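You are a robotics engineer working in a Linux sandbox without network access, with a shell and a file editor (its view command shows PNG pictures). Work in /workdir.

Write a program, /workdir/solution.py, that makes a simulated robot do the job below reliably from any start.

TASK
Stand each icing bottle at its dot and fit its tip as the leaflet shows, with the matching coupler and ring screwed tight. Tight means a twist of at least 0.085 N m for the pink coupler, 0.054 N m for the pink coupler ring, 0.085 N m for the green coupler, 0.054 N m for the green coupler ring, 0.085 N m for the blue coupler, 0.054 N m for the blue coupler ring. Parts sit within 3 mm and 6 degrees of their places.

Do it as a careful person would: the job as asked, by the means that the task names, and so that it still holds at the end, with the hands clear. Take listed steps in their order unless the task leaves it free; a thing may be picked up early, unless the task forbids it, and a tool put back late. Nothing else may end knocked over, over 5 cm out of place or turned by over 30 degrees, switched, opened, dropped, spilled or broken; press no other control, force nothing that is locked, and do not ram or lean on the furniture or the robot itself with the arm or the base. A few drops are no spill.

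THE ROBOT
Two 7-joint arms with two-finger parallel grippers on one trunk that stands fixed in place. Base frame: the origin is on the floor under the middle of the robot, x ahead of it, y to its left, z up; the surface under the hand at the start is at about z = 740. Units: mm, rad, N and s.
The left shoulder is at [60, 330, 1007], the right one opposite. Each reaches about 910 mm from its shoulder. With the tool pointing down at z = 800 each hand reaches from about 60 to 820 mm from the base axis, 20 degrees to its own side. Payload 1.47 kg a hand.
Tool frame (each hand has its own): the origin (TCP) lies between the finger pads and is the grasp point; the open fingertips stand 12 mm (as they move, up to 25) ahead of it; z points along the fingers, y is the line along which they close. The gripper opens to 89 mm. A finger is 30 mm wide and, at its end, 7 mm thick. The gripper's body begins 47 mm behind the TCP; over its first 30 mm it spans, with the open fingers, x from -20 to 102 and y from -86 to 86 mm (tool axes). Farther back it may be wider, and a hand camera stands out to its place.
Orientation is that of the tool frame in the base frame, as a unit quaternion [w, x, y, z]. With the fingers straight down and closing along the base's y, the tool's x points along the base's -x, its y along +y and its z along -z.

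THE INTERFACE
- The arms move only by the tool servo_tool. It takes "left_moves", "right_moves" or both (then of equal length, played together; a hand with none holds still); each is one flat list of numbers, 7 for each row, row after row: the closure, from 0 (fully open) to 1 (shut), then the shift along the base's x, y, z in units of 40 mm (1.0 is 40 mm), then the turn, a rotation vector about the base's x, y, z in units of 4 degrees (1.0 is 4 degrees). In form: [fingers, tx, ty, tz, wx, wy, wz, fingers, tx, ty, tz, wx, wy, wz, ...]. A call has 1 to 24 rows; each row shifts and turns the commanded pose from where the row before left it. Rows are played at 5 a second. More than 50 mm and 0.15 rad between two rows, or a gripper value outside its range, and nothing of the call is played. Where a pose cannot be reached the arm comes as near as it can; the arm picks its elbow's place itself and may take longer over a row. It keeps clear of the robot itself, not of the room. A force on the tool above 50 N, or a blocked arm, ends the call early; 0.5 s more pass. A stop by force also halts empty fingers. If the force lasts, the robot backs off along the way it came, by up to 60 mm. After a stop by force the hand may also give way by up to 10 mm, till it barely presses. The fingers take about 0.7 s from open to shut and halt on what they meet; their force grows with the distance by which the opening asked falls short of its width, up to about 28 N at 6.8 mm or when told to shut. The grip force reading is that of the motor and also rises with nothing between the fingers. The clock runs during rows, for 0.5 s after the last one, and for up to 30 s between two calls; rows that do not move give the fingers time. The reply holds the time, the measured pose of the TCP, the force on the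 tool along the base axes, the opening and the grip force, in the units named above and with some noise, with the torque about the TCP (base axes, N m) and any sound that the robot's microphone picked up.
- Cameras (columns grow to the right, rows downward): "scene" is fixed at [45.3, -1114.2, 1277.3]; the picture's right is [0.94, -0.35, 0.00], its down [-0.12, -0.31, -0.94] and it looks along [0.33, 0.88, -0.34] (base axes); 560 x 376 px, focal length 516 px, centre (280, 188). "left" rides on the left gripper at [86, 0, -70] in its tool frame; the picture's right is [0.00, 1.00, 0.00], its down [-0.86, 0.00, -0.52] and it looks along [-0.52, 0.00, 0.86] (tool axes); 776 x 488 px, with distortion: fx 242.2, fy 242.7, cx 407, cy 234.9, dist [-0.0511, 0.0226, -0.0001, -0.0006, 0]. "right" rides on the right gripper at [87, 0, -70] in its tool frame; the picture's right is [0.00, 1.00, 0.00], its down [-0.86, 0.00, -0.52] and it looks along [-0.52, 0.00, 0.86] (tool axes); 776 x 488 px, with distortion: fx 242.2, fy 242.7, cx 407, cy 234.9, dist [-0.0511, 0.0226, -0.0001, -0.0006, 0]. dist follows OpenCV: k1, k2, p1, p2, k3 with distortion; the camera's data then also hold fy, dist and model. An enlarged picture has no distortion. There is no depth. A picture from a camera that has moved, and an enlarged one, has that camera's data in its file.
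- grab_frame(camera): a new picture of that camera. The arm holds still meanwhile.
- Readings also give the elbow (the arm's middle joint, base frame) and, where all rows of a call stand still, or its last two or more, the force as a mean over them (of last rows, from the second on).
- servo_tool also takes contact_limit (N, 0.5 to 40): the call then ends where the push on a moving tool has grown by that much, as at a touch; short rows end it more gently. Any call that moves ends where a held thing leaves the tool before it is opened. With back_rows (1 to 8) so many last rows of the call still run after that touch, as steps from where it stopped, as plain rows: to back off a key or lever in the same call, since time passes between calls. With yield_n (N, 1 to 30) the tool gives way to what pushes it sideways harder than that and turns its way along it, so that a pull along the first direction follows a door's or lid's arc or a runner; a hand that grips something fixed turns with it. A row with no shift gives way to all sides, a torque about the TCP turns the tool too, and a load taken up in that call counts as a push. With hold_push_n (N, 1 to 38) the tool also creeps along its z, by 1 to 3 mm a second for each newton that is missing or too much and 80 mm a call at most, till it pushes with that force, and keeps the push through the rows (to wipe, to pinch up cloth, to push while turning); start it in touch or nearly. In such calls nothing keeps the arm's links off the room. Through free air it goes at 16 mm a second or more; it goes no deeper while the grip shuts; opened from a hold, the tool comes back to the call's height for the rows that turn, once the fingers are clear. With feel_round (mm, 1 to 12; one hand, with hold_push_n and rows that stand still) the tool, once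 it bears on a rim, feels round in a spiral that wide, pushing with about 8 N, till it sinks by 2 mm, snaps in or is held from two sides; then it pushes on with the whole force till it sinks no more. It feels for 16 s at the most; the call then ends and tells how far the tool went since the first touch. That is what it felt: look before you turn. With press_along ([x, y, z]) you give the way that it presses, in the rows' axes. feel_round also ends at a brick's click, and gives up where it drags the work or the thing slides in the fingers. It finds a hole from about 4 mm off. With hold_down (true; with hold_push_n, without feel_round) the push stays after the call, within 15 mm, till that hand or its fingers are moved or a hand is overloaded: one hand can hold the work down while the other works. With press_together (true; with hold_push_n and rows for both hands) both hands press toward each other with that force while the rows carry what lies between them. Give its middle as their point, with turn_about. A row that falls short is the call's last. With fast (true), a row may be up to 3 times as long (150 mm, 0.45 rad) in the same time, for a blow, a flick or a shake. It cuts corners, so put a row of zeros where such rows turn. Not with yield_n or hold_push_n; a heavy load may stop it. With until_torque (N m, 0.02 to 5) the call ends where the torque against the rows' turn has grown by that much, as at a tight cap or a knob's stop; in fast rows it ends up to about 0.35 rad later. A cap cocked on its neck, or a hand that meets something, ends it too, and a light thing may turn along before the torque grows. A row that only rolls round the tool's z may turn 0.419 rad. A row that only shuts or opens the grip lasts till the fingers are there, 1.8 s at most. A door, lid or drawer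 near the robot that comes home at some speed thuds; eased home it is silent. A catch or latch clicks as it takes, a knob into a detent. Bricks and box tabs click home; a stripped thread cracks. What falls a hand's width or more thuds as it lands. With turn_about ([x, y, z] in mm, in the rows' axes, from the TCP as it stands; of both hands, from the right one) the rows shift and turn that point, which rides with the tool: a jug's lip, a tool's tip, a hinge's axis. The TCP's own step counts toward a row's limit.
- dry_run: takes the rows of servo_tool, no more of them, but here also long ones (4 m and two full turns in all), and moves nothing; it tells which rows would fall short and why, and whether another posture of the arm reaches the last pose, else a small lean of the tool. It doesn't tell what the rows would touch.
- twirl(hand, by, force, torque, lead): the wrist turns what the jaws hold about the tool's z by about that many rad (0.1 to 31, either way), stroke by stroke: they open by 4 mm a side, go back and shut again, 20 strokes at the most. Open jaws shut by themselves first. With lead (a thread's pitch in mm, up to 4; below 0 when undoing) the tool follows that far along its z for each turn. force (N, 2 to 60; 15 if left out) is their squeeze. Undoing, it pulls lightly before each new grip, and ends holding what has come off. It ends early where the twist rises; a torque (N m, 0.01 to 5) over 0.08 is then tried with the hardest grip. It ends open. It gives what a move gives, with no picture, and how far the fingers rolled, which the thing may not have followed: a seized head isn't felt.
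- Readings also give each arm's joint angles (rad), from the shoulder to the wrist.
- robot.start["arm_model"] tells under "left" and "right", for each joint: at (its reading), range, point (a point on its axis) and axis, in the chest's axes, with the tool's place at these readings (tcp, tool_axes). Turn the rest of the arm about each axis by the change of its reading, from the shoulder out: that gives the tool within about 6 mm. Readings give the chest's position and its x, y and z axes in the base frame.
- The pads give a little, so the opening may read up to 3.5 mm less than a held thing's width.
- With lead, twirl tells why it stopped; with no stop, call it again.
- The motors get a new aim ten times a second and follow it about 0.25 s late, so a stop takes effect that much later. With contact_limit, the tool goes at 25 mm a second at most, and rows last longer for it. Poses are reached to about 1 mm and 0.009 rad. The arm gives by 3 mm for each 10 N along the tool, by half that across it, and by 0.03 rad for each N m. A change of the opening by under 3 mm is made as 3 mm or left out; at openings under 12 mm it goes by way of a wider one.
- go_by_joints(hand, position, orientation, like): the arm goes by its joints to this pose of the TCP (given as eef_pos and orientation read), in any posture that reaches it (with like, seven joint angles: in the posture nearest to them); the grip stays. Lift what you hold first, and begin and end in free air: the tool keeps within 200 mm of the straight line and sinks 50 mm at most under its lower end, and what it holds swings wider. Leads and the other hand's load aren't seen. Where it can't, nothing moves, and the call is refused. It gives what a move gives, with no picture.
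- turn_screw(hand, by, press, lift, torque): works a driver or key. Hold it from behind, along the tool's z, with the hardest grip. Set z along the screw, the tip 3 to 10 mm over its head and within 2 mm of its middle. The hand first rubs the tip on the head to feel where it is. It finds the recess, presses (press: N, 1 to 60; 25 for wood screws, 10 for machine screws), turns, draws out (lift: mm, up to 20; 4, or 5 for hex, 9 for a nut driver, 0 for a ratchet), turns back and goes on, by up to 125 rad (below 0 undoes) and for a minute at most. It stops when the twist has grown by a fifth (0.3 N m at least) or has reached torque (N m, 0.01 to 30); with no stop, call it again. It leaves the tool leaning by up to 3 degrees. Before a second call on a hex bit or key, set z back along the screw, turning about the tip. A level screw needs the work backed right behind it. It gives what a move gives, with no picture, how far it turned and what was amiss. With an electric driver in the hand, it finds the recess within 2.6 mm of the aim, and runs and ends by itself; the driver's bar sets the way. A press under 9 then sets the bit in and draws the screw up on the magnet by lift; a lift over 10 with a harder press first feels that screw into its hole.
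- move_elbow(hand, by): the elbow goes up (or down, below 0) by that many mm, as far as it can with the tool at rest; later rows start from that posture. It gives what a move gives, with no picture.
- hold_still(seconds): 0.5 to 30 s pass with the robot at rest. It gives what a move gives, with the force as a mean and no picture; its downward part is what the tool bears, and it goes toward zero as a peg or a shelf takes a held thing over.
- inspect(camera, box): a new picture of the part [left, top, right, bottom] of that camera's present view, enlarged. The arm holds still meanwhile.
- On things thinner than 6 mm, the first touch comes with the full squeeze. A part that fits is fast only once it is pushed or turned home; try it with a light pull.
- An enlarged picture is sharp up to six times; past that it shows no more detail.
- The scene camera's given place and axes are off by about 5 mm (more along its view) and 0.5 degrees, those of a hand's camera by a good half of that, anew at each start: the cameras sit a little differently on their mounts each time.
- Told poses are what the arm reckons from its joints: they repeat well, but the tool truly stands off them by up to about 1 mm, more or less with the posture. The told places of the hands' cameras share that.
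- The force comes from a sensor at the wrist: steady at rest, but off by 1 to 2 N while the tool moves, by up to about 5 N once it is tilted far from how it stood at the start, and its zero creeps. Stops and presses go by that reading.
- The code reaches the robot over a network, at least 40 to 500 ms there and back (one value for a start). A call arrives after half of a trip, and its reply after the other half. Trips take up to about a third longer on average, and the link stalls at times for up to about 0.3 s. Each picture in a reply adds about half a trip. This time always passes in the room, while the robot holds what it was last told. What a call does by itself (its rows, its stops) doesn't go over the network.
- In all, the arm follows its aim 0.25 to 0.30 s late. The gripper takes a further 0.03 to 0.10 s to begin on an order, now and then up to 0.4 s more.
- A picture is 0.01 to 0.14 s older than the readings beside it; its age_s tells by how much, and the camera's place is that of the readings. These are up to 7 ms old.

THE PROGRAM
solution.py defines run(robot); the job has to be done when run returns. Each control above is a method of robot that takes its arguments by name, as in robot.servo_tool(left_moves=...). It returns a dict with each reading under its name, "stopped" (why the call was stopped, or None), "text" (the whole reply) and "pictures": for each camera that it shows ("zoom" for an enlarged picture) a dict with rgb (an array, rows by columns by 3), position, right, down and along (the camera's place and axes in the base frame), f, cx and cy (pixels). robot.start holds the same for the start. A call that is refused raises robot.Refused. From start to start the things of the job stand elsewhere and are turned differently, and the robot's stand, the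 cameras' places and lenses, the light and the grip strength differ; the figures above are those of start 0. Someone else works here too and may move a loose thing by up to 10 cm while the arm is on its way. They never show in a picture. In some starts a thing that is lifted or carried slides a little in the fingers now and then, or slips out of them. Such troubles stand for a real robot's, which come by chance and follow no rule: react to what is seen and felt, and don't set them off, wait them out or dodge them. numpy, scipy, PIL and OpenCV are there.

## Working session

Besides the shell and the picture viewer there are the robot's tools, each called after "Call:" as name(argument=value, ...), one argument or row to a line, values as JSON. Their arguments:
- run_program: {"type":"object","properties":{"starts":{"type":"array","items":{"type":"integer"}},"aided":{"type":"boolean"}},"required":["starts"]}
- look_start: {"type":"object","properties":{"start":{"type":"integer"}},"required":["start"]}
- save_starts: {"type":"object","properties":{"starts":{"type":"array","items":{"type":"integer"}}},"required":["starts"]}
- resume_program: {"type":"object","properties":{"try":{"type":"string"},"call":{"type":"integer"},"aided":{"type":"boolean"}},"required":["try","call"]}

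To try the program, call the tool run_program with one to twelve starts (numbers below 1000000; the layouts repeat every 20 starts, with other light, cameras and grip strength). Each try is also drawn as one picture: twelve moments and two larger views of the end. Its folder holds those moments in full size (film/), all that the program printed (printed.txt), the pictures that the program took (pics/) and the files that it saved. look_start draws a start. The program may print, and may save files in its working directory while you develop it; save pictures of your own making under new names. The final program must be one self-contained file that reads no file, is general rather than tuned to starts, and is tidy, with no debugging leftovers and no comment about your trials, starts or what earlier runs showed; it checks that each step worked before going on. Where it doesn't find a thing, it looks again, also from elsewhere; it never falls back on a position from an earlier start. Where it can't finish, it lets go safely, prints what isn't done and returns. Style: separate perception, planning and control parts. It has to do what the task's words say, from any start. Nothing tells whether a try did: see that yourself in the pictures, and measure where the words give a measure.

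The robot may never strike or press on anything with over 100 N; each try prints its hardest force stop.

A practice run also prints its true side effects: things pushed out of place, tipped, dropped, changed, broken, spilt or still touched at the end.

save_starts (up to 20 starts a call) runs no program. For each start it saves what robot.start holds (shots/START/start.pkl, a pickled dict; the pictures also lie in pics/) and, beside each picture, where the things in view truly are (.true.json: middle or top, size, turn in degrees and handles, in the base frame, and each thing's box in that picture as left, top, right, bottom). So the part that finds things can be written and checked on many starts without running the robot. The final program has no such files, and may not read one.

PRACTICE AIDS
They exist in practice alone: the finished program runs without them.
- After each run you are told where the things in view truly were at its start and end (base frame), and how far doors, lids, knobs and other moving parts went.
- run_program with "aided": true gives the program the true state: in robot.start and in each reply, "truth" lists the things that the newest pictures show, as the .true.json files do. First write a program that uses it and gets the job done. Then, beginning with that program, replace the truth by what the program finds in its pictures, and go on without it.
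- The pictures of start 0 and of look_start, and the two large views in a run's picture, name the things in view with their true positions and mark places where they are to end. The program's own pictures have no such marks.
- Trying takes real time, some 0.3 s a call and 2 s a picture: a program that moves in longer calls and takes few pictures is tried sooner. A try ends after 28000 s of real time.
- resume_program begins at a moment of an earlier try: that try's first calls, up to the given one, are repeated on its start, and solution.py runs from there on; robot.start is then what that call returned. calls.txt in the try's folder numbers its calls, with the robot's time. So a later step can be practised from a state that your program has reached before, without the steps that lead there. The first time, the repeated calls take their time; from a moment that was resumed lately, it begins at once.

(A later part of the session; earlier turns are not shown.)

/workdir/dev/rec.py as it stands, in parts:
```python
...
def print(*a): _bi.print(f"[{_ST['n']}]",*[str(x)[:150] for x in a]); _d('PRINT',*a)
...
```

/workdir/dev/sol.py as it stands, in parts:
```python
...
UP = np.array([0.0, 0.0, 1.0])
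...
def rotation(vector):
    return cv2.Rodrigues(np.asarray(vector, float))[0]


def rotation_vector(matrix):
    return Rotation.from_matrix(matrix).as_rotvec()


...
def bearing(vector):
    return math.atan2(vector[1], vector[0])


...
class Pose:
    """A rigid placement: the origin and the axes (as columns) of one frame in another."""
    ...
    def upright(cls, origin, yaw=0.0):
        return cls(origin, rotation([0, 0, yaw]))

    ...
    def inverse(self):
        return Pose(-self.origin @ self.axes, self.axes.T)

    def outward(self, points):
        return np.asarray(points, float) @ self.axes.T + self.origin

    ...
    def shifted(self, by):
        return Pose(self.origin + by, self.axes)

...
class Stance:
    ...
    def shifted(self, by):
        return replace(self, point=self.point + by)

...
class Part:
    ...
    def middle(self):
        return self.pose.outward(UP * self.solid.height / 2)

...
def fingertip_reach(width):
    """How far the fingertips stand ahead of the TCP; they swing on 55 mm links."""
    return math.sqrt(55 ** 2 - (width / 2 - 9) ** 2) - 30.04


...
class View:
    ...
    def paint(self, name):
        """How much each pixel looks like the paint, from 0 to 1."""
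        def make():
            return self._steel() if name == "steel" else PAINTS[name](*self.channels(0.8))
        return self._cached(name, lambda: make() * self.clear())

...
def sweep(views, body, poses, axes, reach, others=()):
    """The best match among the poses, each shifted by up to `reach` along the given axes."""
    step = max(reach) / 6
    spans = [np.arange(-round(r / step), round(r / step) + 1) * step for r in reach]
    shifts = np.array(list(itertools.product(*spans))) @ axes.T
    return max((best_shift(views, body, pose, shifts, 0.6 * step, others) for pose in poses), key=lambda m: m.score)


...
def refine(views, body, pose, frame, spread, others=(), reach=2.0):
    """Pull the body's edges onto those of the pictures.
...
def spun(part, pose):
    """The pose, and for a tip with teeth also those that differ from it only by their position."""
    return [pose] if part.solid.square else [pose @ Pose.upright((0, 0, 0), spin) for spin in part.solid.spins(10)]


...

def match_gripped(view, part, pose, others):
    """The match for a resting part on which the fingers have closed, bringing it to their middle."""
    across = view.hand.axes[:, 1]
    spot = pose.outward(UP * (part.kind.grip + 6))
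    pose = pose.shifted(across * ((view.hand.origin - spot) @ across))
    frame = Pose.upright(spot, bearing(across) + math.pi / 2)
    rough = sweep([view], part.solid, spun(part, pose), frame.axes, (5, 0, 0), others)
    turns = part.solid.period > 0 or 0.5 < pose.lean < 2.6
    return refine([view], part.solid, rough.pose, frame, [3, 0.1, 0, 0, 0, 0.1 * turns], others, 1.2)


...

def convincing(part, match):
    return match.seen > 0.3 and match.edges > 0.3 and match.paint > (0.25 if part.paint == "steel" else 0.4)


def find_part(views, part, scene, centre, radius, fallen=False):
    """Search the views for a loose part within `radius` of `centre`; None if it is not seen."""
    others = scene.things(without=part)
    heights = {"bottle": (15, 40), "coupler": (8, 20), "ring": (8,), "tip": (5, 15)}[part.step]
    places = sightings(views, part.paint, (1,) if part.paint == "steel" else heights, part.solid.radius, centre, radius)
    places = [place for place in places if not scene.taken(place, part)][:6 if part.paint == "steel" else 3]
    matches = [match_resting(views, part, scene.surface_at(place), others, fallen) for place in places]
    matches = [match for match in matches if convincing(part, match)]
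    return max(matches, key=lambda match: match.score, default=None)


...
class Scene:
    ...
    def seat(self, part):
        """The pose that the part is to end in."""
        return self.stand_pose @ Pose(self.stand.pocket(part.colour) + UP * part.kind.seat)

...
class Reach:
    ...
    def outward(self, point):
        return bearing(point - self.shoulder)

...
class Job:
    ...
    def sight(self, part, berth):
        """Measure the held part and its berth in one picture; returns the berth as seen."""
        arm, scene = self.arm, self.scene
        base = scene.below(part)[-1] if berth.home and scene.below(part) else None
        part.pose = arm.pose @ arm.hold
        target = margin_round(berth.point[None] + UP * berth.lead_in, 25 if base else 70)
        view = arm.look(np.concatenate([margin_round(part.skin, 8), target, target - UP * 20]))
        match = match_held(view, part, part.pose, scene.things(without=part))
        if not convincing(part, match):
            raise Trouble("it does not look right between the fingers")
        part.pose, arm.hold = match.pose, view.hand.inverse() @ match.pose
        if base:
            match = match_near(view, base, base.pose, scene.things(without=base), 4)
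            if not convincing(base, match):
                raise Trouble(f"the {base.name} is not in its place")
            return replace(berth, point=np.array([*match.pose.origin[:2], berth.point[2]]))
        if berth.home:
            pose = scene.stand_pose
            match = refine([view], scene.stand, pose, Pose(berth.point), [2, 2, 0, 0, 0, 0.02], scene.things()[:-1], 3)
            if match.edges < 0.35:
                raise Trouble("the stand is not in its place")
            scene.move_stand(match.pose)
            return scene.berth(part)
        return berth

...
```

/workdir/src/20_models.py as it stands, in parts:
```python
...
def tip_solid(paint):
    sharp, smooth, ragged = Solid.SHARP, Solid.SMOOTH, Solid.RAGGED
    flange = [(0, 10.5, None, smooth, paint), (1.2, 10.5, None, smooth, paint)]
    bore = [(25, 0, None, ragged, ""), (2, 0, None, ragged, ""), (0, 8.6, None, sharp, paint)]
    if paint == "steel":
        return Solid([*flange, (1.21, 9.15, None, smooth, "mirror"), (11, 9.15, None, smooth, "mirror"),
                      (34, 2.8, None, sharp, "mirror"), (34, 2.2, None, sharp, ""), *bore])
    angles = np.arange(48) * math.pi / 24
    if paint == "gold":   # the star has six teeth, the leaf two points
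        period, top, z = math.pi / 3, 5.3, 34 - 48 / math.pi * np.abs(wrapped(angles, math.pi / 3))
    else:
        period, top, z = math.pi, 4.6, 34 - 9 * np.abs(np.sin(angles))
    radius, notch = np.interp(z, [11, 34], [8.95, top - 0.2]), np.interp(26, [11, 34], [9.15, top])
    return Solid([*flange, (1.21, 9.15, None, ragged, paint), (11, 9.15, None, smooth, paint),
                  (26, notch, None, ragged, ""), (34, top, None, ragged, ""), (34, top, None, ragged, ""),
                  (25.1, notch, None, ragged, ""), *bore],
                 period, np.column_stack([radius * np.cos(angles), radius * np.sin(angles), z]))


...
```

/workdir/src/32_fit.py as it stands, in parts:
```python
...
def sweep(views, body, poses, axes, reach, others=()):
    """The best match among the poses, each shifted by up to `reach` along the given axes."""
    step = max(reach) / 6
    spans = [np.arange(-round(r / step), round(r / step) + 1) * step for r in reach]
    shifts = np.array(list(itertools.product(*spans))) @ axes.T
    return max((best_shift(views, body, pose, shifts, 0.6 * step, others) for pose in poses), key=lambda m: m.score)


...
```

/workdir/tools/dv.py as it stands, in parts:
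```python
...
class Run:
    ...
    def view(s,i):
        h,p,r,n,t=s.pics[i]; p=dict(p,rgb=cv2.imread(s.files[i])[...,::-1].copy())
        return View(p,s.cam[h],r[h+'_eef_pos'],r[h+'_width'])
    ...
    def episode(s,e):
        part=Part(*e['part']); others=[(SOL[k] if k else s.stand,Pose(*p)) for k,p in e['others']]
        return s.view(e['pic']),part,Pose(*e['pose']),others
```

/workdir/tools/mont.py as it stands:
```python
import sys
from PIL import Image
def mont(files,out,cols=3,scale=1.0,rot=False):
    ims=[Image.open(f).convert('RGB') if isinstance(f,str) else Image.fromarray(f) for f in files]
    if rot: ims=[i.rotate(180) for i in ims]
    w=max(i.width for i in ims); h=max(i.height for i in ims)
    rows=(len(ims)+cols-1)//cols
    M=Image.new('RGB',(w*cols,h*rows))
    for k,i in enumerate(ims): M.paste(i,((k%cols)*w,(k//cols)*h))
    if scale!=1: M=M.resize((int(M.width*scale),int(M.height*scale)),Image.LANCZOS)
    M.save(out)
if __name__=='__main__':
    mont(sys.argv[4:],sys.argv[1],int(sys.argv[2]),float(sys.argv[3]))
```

View /workdir/view/b.png

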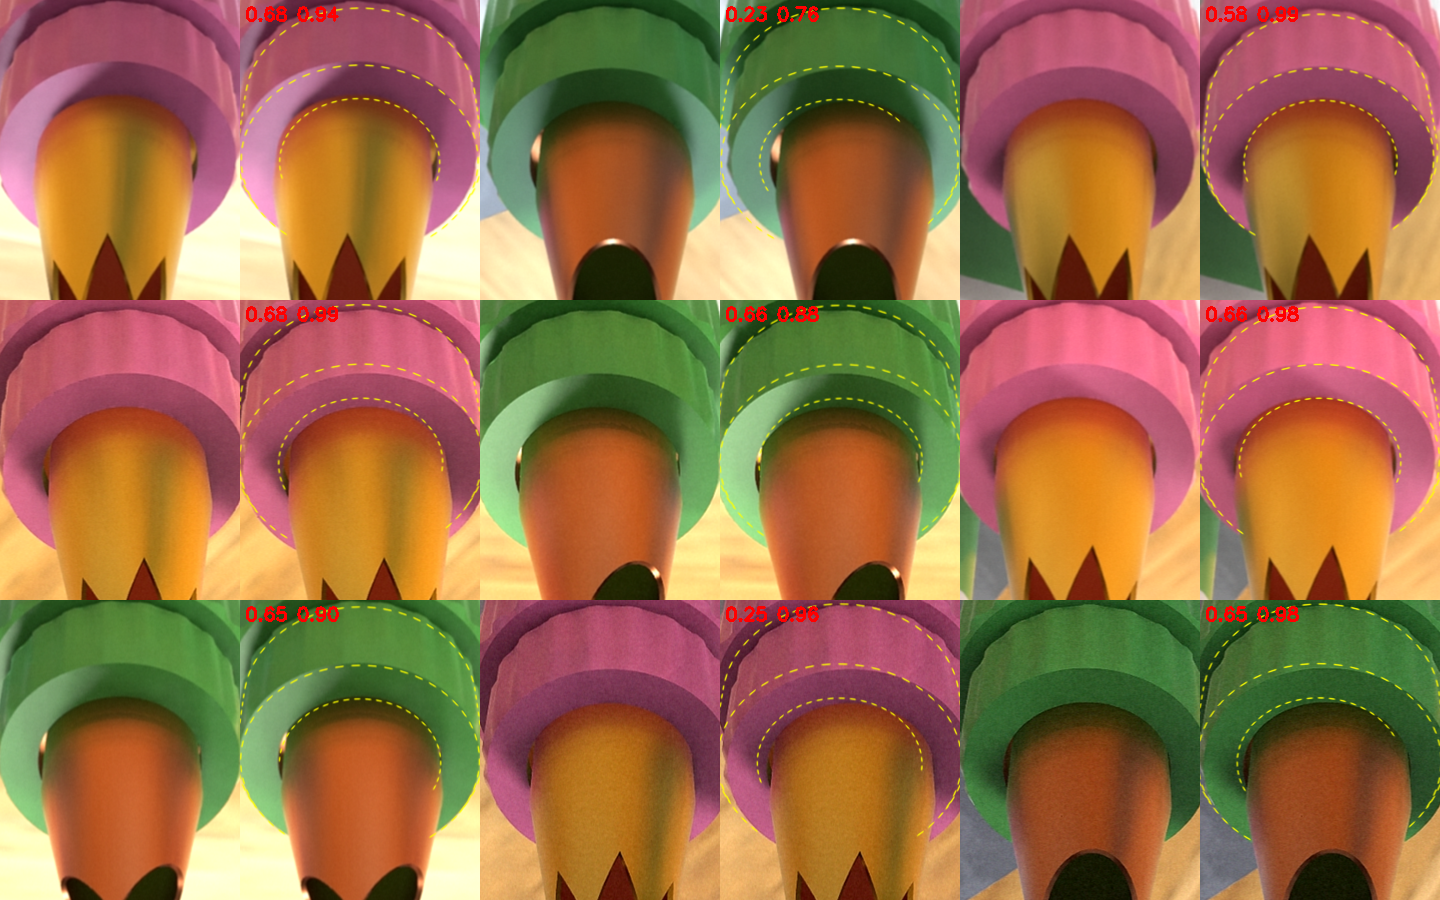

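View /workdir/view/a.png

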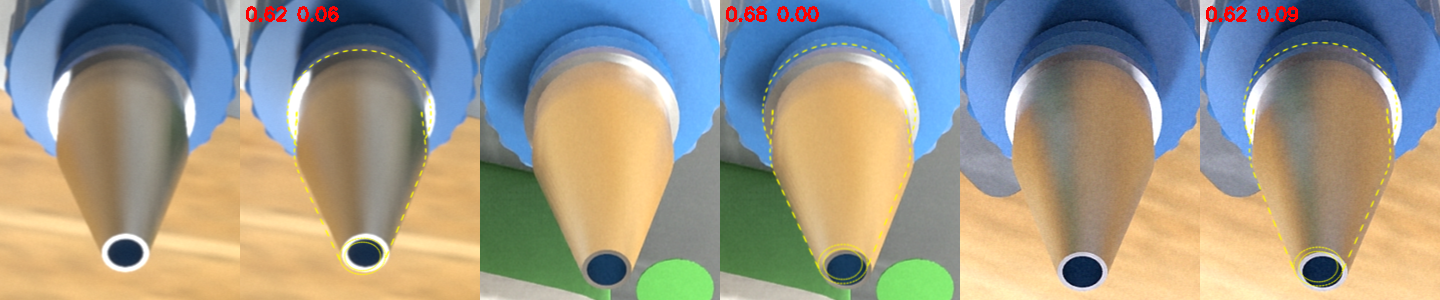

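```bash
cd /workdir; python - <<'E'
import re
p='src/34_search.py'; s=open(p).read()
a=s.index('def match_gripped'); b=s.index('def find_part')
s=s[:a]+'''def level_frame(view, origin):
    """A frame with z up and y along the line on which the fingers close."""
    return Pose.upright(origin, bearing(view.hand.axes[:, 1]) - math.pi / 2)


def match_gripped(view, part, pose, others):
    """The match for a resting part on which the fingers have closed, bringing it to their middle."""
    across = view.hand.axes[:, 1]
    frame = level_frame(view, pose.outward(UP * (part.kind.grip + 6)))
    pose = pose.shifted(across * ((view.hand.origin - frame.origin) @ across))
    rough = sweep([view], part.solid, spun(part, pose), frame.axes, (5, 0, 0), others)
    turns = part.solid.period > 0 or 0.5 < pose.lean < 2.6
    return refine([view], part.solid, rough.pose, frame, [3, 0.1, 0, 0, 0, 0.1 * turns], others, 1.2)


def match_held(view, part, pose, others):
    """The match for a part that may have slid up or down, or swung, between the fingers."""
    pinch = level_frame(view, view.hand.outward([0, 0, fingertip_reach(part.kind.width) - 8]))
    stayed = refine([view], part.solid, pose, pinch, [0.2, 0.1, 0.2, 0, 0.005, 0], others, 1.2)
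    swings = [pinch @ Pose(axes=rotation([0, angle, 0])) @ pinch.inverse() @ pose for angle in np.arange(-3, 4) * 0.08]
    rough = sweep([view], part.solid, swings, pinch.axes, (0, 0, 9), others)
    slid = refine([view], part.solid, rough.pose, pinch, [0.2, 0.1, 3, 0, 0.05, 0], others, 1.5)
    return slid if slid.edges > stayed.edges + 0.12 else stayed


def match_seated(view, part, seat, others):
    """The match for a part on its place in the stand, which may stand higher than its seat."""
    frame = level_frame(view, seat.origin)
    rough = sweep([view], part.solid, spun(part, seat.shifted(UP * 4)), frame.axes, (0, 3, 8), others)
    return refine([view], part.solid, rough.pose, frame, [0.3, 1, 3, 0, 0, 0.1 * bool(part.solid.period)], others, 1.5)


def convincing(match):
    """Bare metal mirrors what is round it, so very good edges count without the paint."""
    return match.seen > 0.3 and (match.edges > 0.5 or match.edges > 0.3 and match.paint > 0.35)


'''+s[b:]
s=s.replace('convincing(part, match)','convincing(match)')
open(p,'w').write(s)
for p in ('src/36_scene.py','src/60_job.py'):
    s=open(p).read(); s=s.replace('convincing(part, match)','convincing(match)').replace('convincing(base, match)','convincing(match)'); open(p,'w').write(s)
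E
cat > dev/ev.py <<'E'
import sys; sys.path.insert(0,'/workdir/tools')
from dv import *
import sol
from collections import defaultdict
"""re-run episodes: ev.py glob modes steps"""
G=defaultdict(list); rng=np.random.default_rng(0)
for d in sorted(glob.glob(sys.argv[1])):
    R=Run(d); lasthold={}
    for e in R.episodes:
        h,p,r,n,_=R.pics[e['pic']]; mode=e['f'][6:]
        if p['f']<250 or not e['truth'] or e['part'][0] not in sys.argv[3]: continue
        if mode not in sys.argv[2]: continue
        v,part,pose,others=R.episode(e); mid=lambda P:P.outward(UP*part.solid.height/2)
        c=np.array(e['truth']['centre'])
        if np.linalg.norm(mid(pose)-c)>12: continue
        cases=[(mode+('-base' if mode=='near' and e['args'][0]==4 else ''),pose)]
        if mode=='held':
            if e['truth']['tilt']>1 or np.linalg.norm(mid(pose)-c)>1.7: continue
            cases.append(('slid',pose.shifted(UP*rng.uniform(1.5,6))))
        for m_,P in cases:
            m=getattr(sol,e['f'])(v,part,P,others,*e['args']); err=v.hand.axes.T@(mid(m.pose)-c)
            G[m_,part.step if part.step!='tip' else part.paint].append([m.edges,m.paint,m.seen,*err,math.degrees(np.linalg.norm(rotation_vector(m.pose.axes@P.axes.T)[:2]))])
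            if np.abs(err).max()>2 or not convincing(m): print(d,e['pic'],m_,part.name,f'{m.edges:.2f} {m.paint:.2f}',err.round(1))
for k in sorted(G):
    a=np.array(G[k]); print(f'{k[0]:10}{k[1]:8}{len(a):3} e',np.percentile(a[:,0],[0,50]),'p',np.percentile(a[:,1],[0,50]),'err',np.mean(a[:,3:6],0).round(1),np.std(a[:,3:6],0).round(1),'sw',a[:,6].max().round(1))
E
python dev/ev.py 'runs/016_*' held,seated,near,gripped tip > /tmp/a.txt &
sleep 3; python dev/ev.py 'runs/016_*' held,seated bottle,coupler,ring; wait; cat /tmp/a.txt
```

```text
runs/016_start2 40 slid blue coupler 0.30 0.86 [ 0.5 -0.  -1.3]
runs/016_start3 40 slid blue coupler 0.32 0.85 [ 1.5 -1.5 -3. ]
held      bottle   15 e [0.55 0.62] p [0.7  0.85] err [-0.2  0.1  0.4] [0.4 0.6 0.3] sw 0.6
held      coupler  17 e [0.53 0.59] p [0.67 0.9 ] err [0.2 0.2 0.1] [0.5 0.5 0.3] sw 0.2
held      ring     10 e [0.45 0.58] p [0.42 0.88] err [-0.1  0.2  0.1] [0.7 0.4 0.5] sw 0.4
seated    bottle   18 e [0.63 0.74] p [0.91 0.99] err [-0.  -0.1  0.2] [0.5 0.5 0.4] sw 0.0
seated    coupler  18 e [0.57 0.62] p [0.89 0.99] err [0.1 0.2 0.3] [0.4 0.5 0.5] sw 0.0
seated    ring     11 e [0.56 0.66] p [0.71 0.94] err [ 0.4  0.  -0.2] [0.4 0.6 0.6] sw 0.0
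slid      bottle   15 e [0.36 0.61] p [0.71 0.85] err [-0.2  0.1  0.2] [0.5 0.6 0.6] sw 0.7
slid      coupler  17 e [0.3  0.61] p [0.68 0.9 ] err [0.1 0.2 0.1] [0.7 0.6 0.9] sw 2.4
slid      ring     10 e [0.47 0.59] p [0.4  0.88] err [ 0.   0.3 -0.1] [0.7 0.3 0.5] sw 1.0
runs/016_start1 45 slid gold tip 0.50 0.74 [ 3.6  0.8 -1.6]
runs/016_start1 50 slid copper tip 0.43 0.47 [ 2.7  0.3 -1.1]
runs/016_start1 70 slid steel tip 0.53 0.51 [ 2.5 -0.1  0.1]
runs/016_start1 74 slid steel tip 0.50 0.29 [ 2.3  0.4 -0. ]
runs/016_start1 75 slid steel tip 0.50 0.57 [ 3.8 -0.1 -0.7]
runs/016_start2 46 slid gold tip 0.42 0.68 [ 3.  -0.1 -1.8]
runs/016_start2 54 slid gold tip 0.47 0.63 [ 2.8 -0.2 -2.1]
runs/016_start2 59 slid copper tip 0.50 0.35 [-1.3  0.7  1.6]
runs/016_start2 65 slid copper tip 0.46 0.62 [-1.8  0.5  2.9]
runs/016_start2 69 slid copper tip 0.27 0.35 [-0.3  1.  -1.8]
runs/016_start4 55 held steel tip 0.45 0.29 [-0.6  0.3  0.3]
runs/016_start5 52 slid copper tip 0.47 0.53 [ 2.5  0.1 -1.2]
runs/016_start5 57 slid steel tip 0.57 0.43 [-2.3  0.3  1.8]
runs/016_start6 45 slid gold tip 0.43 0.69 [ 2.5  0.7 -2.3]
runs/016_start6 50 slid copper tip 0.44 0.58 [ 2.3 -0.2 -1.3]
runs/016_start6 55 held steel tip 0.61 0.06 [-1.6  0.4  2.2]
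runs/016_start6 55 slid steel tip 0.62 0.06 [-3.3  0.3  3.8]
runs/016_start6 65 held steel tip 0.61 0.05 [-2.3  0.4  2.4]
runs/016_start6 65 slid steel tip 0.62 0.04 [-3.2  0.4  3.3]
gripped   copper    9 e [0.55 0.57] p [0.5  0.56] err [0.  0.2 0. ] [0.3 0.4 0. ] sw 0.0
gripped   gold      7 e [0.51 0.54] p [0.55 0.61] err [ 0.2  0.5 -0. ] [0.5 0.2 0. ] sw 0.0
gripped   steel    10 e [0.39 0.51] p [0.7  0.79] err [-0.6  0.2 -0. ] [1.  0.4 0. ] sw 0.0
held      copper   13 e [0.46 0.56] p [0.33 0.56] err [0.  0.2 0.1] [0.4 0.5 0.3] sw 0.1
held      gold      7 e [0.44 0.59] p [0.61 0.68] err [ 0.1  0.2 -0.2] [0.6 0.5 0.2] sw 0.1
held      steel    14 e [0.45 0.53] p [0.05 0.34] err [-0.1  0.2  0.8] [1.2 0.3 0.7] sw 10.2
near      copper    9 e [0.53 0.61] p [0.85 0.87] err [-0.   0.4  0. ] [0.3 0.4 0. ] sw 0.0
near      gold      7 e [0.64 0.64] p [0.84 0.91] err [0.2 0.5 0. ] [0.4 0.4 0. ] sw 0.0
near      steel    10 e [0.54 0.57] p [0.98 1.  ] err [-0.   0.3 -0. ] [0.7 0.3 0. ] sw 0.0
near-base copper    5 e [0.57 0.61] p [0.6  0.64] err [ 0.1  0.3 -0.6] [0.4 0.4 0.9] sw 0.0
near-base gold      6 e [0.55 0.63] p [0.77 0.82] err [-0.3  0.2 -0.7] [0.8 0.4 0.6] sw 0.0
seated    copper    5 e [0.49 0.6 ] p [0.59 0.65] err [-0.   0.3 -0.5] [0.6 0.5 1. ] sw 0.0
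seated    gold      6 e [0.54 0.58] p [0.79 0.81] err [ 0.4 -0.  -0.9] [0.2 0.6 0.6] sw 0.0
seated    steel     3 e [0.59 0.6 ] p [0.   0.06] err [-0.3  0.1 -0.6] [0.  0.5 1. ] sw 0.0
slid      copper   13 e [0.27 0.46] p [0.35 0.56] err [ 1.1  0.3 -0.4] [1.4 0.5 1.4] sw 14.5
slid      gold      7 e [0.41 0.47] p [0.63 0.7 ] err [ 2.2  0.2 -1.1] [1.  0.5 1.1] sw 13.8
slid      steel    14 e [0.48 0.55] p [0.04 0.35] err [-0.1  0.2  1.2] [2.1 0.2 1.3] sw 12.9
```

```bash
cd /workdir; python - <<'E'
p='src/34_search.py'; s=open(p).read()
a=s.index('    swings = [pinch'); b=s.index('def match_seated')
s=s[:a]+'''    rough = sweep([view], part.solid, [pose], pinch.axes, (0, 0, 10), others)
    slid = refine([view], part.solid, rough.pose, pinch, [0.2, 0.1, 3, 0, 0.02, 0], others, 1.5)
    match = slid if slid.edges > stayed.edges + 0.1 else stayed
    if match.edges < 0.42:
        swings = [pinch @ Pose(axes=rotation([0, angle, 0])) @ pinch.inverse() @ pose for angle in np.arange(-6, 7) * 0.05]
        rough = sweep([view], part.solid, swings, pinch.axes, (0, 0, 10), others)
        swung = refine([view], part.solid, rough.pose, pinch, [0.5, 0.1, 3, 0, 0.05, 0], others, 1.5)
        match = swung if swung.edges > match.edges + 0.1 else match
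    return match


'''+s[b:]
open(p,'w').write(s)
p='src/32_fit.py'; s=open(p).read()
s=s.replace("step = max(reach) / 6\n","step = max(reach) / (6 if np.count_nonzero(reach) > 1 else 14)\n")
open(p,'w').write(s)
E
python dev/ev.py 'runs/016_*' held,seated,near,gripped tip > /tmp/a.txt; cat /tmp/a.txt
cp src/20_models.py /tmp/20.py
sed -i 's/(1.2, 10.5, None, smooth, paint)\]/(1.2, 10.5, None, sharp, paint)]/; s/(1.21, 9.15, None, smooth, "mirror")/(1.21, 9.15, None, sharp, "mirror")/; s/(1.21, 9.15, None, ragged, paint)/(1.21, 9.15, None, sharp, paint)/' src/20_models.py
python dev/ev.py 'runs/016_*' held,seated,near,gripped tip
```

```text
gripped   copper    9 e [0.55 0.57] p [0.5  0.56] err [0.  0.2 0. ] [0.3 0.4 0. ] sw 0.0
gripped   gold      7 e [0.41 0.54] p [0.55 0.61] err [ 0.2  0.5 -0. ] [0.5 0.1 0. ] sw 0.0
gripped   steel    10 e [0.45 0.51] p [0.63 0.78] err [-0.4  0.2 -0. ] [1.2 0.4 0. ] sw 0.0
held      copper   13 e [0.46 0.56] p [0.33 0.56] err [0.  0.2 0.1] [0.4 0.5 0.3] sw 0.1
held      gold      7 e [0.44 0.59] p [0.61 0.68] err [ 0.1  0.2 -0.2] [0.6 0.5 0.2] sw 0.1
held      steel    14 e [0.47 0.55] p [0.05 0.36] err [-0.1  0.2  0.9] [1.  0.3 0.7] sw 8.8
near      copper    9 e [0.53 0.61] p [0.85 0.87] err [-0.   0.4  0. ] [0.3 0.4 0. ] sw 0.0
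near      gold      7 e [0.64 0.64] p [0.84 0.91] err [0.2 0.5 0. ] [0.4 0.4 0. ] sw 0.0
near      steel    10 e [0.54 0.57] p [0.98 1.  ] err [-0.   0.3 -0. ] [0.7 0.3 0. ] sw 0.0
near-base copper    5 e [0.57 0.61] p [0.6  0.64] err [ 0.1  0.3 -0.6] [0.4 0.4 0.9] sw 0.0
near-base gold      6 e [0.55 0.63] p [0.77 0.82] err [-0.3  0.2 -0.7] [0.8 0.4 0.6] sw 0.0
seated    copper    5 e [0.49 0.6 ] p [0.59 0.65] err [-0.   0.3 -0.5] [0.6 0.5 1. ] sw 0.0
seated    gold      6 e [0.54 0.58] p [0.79 0.81] err [ 0.4 -0.  -0.9] [0.2 0.6 0.6] sw 0.0
seated    steel     3 e [0.59 0.6 ] p [0.   0.06] err [-0.3  0.1 -0.6] [0.  0.5 1. ] sw 0.0
slid      copper   13 e [0.48 0.57] p [0.33 0.57] err [0.  0.2 0.2] [0.5 0.5 0.4] sw 0.9
slid      gold      7 e [0.49 0.6 ] p [0.6  0.69] err [ 0.1  0.2 -0.1] [0.7 0.5 0.2] sw 2.2
slid      steel    14 e [0.44 0.58] p [0.06 0.35] err [-0.2  0.2  1. ] [0.8 0.3 0.6] sw 1.2
runs/016_start1 69 held steel tip 0.50 0.26 [ 0.5 -0.5  0.4]
runs/016_start5 53 seated copper tip 0.64 0.64 [ 0.4  0.2 -2.1]
runs/016_start6 60 held steel tip 0.48 0.06 [ 0.2  0.3 -0.3]
gripped   copper    9 e [0.48 0.53] p [0.5  0.54] err [-0.3  0.2  0. ] [0.3 0.4 0. ] sw 0.0
gripped   gold      7 e [0.41 0.53] p [0.55 0.61] err [-0.   0.5 -0. ] [0.4 0.1 0. ] sw 0.0
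gripped   steel    10 e [0.47 0.52] p [0.67 0.71] err [ 0.1  0.2 -0. ] [0.7 0.4 0. ] sw 0.0
held      copper   13 e [0.51 0.57] p [0.33 0.56] err [-0.1  0.2  0.1] [0.4 0.5 0.3] sw 0.1
held      gold      7 e [0.48 0.6 ] p [0.62 0.67] err [ 0.   0.2 -0.2] [0.6 0.5 0.2] sw 0.1
held      steel    14 e [0.47 0.5 ] p [0.06 0.38] err [-0.1  0.2  0.8] [0.9 0.3 0.6] sw 1.9
near      copper    9 e [0.57 0.61] p [0.84 0.87] err [-0.   0.4  0. ] [0.3 0.5 0. ] sw 0.0
near      gold      7 e [0.61 0.61] p [0.84 0.91] err [0.3 0.5 0. ] [0.4 0.4 0. ] sw 0.0
near      steel    10 e [0.56 0.6 ] p [0.98 0.99] err [ 0.1  0.3 -0. ] [0.7 0.3 0. ] sw 0.0
near-base copper    5 e [0.62 0.62] p [0.58 0.63] err [ 0.4  0.3 -0.6] [0.4 0.4 0.9] sw 0.0
near-base gold      6 e [0.58 0.64] p [0.78 0.81] err [-0.   0.2 -0.7] [0.7 0.5 0.6] sw 0.0
seated    copper    5 e [0.58 0.63] p [0.6  0.64] err [ 0.   0.3 -0.4] [0.6 0.4 1.2] sw 0.0
seated    gold      6 e [0.61 0.63] p [0.79 0.81] err [ 0.4 -0.  -0.8] [0.2 0.6 0.7] sw 0.0
seated    steel     3 e [0.54 0.59] p [0.   0.06] err [-0.4  0.1 -0.4] [0.  0.5 1.1] sw 0.0
slid      copper   13 e [0.49 0.57] p [0.33 0.57] err [-0.   0.2  0.3] [0.4 0.5 0.4] sw 1.9
slid      gold      7 e [0.49 0.58] p [0.59 0.68] err [0.1 0.2 0.1] [0.7 0.5 0.5] sw 2.4
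slid      steel    14 e [0.48 0.55] p [0.06 0.37] err [-0.2  0.2  1. ] [0.9 0.3 0.6] sw 1.9
```

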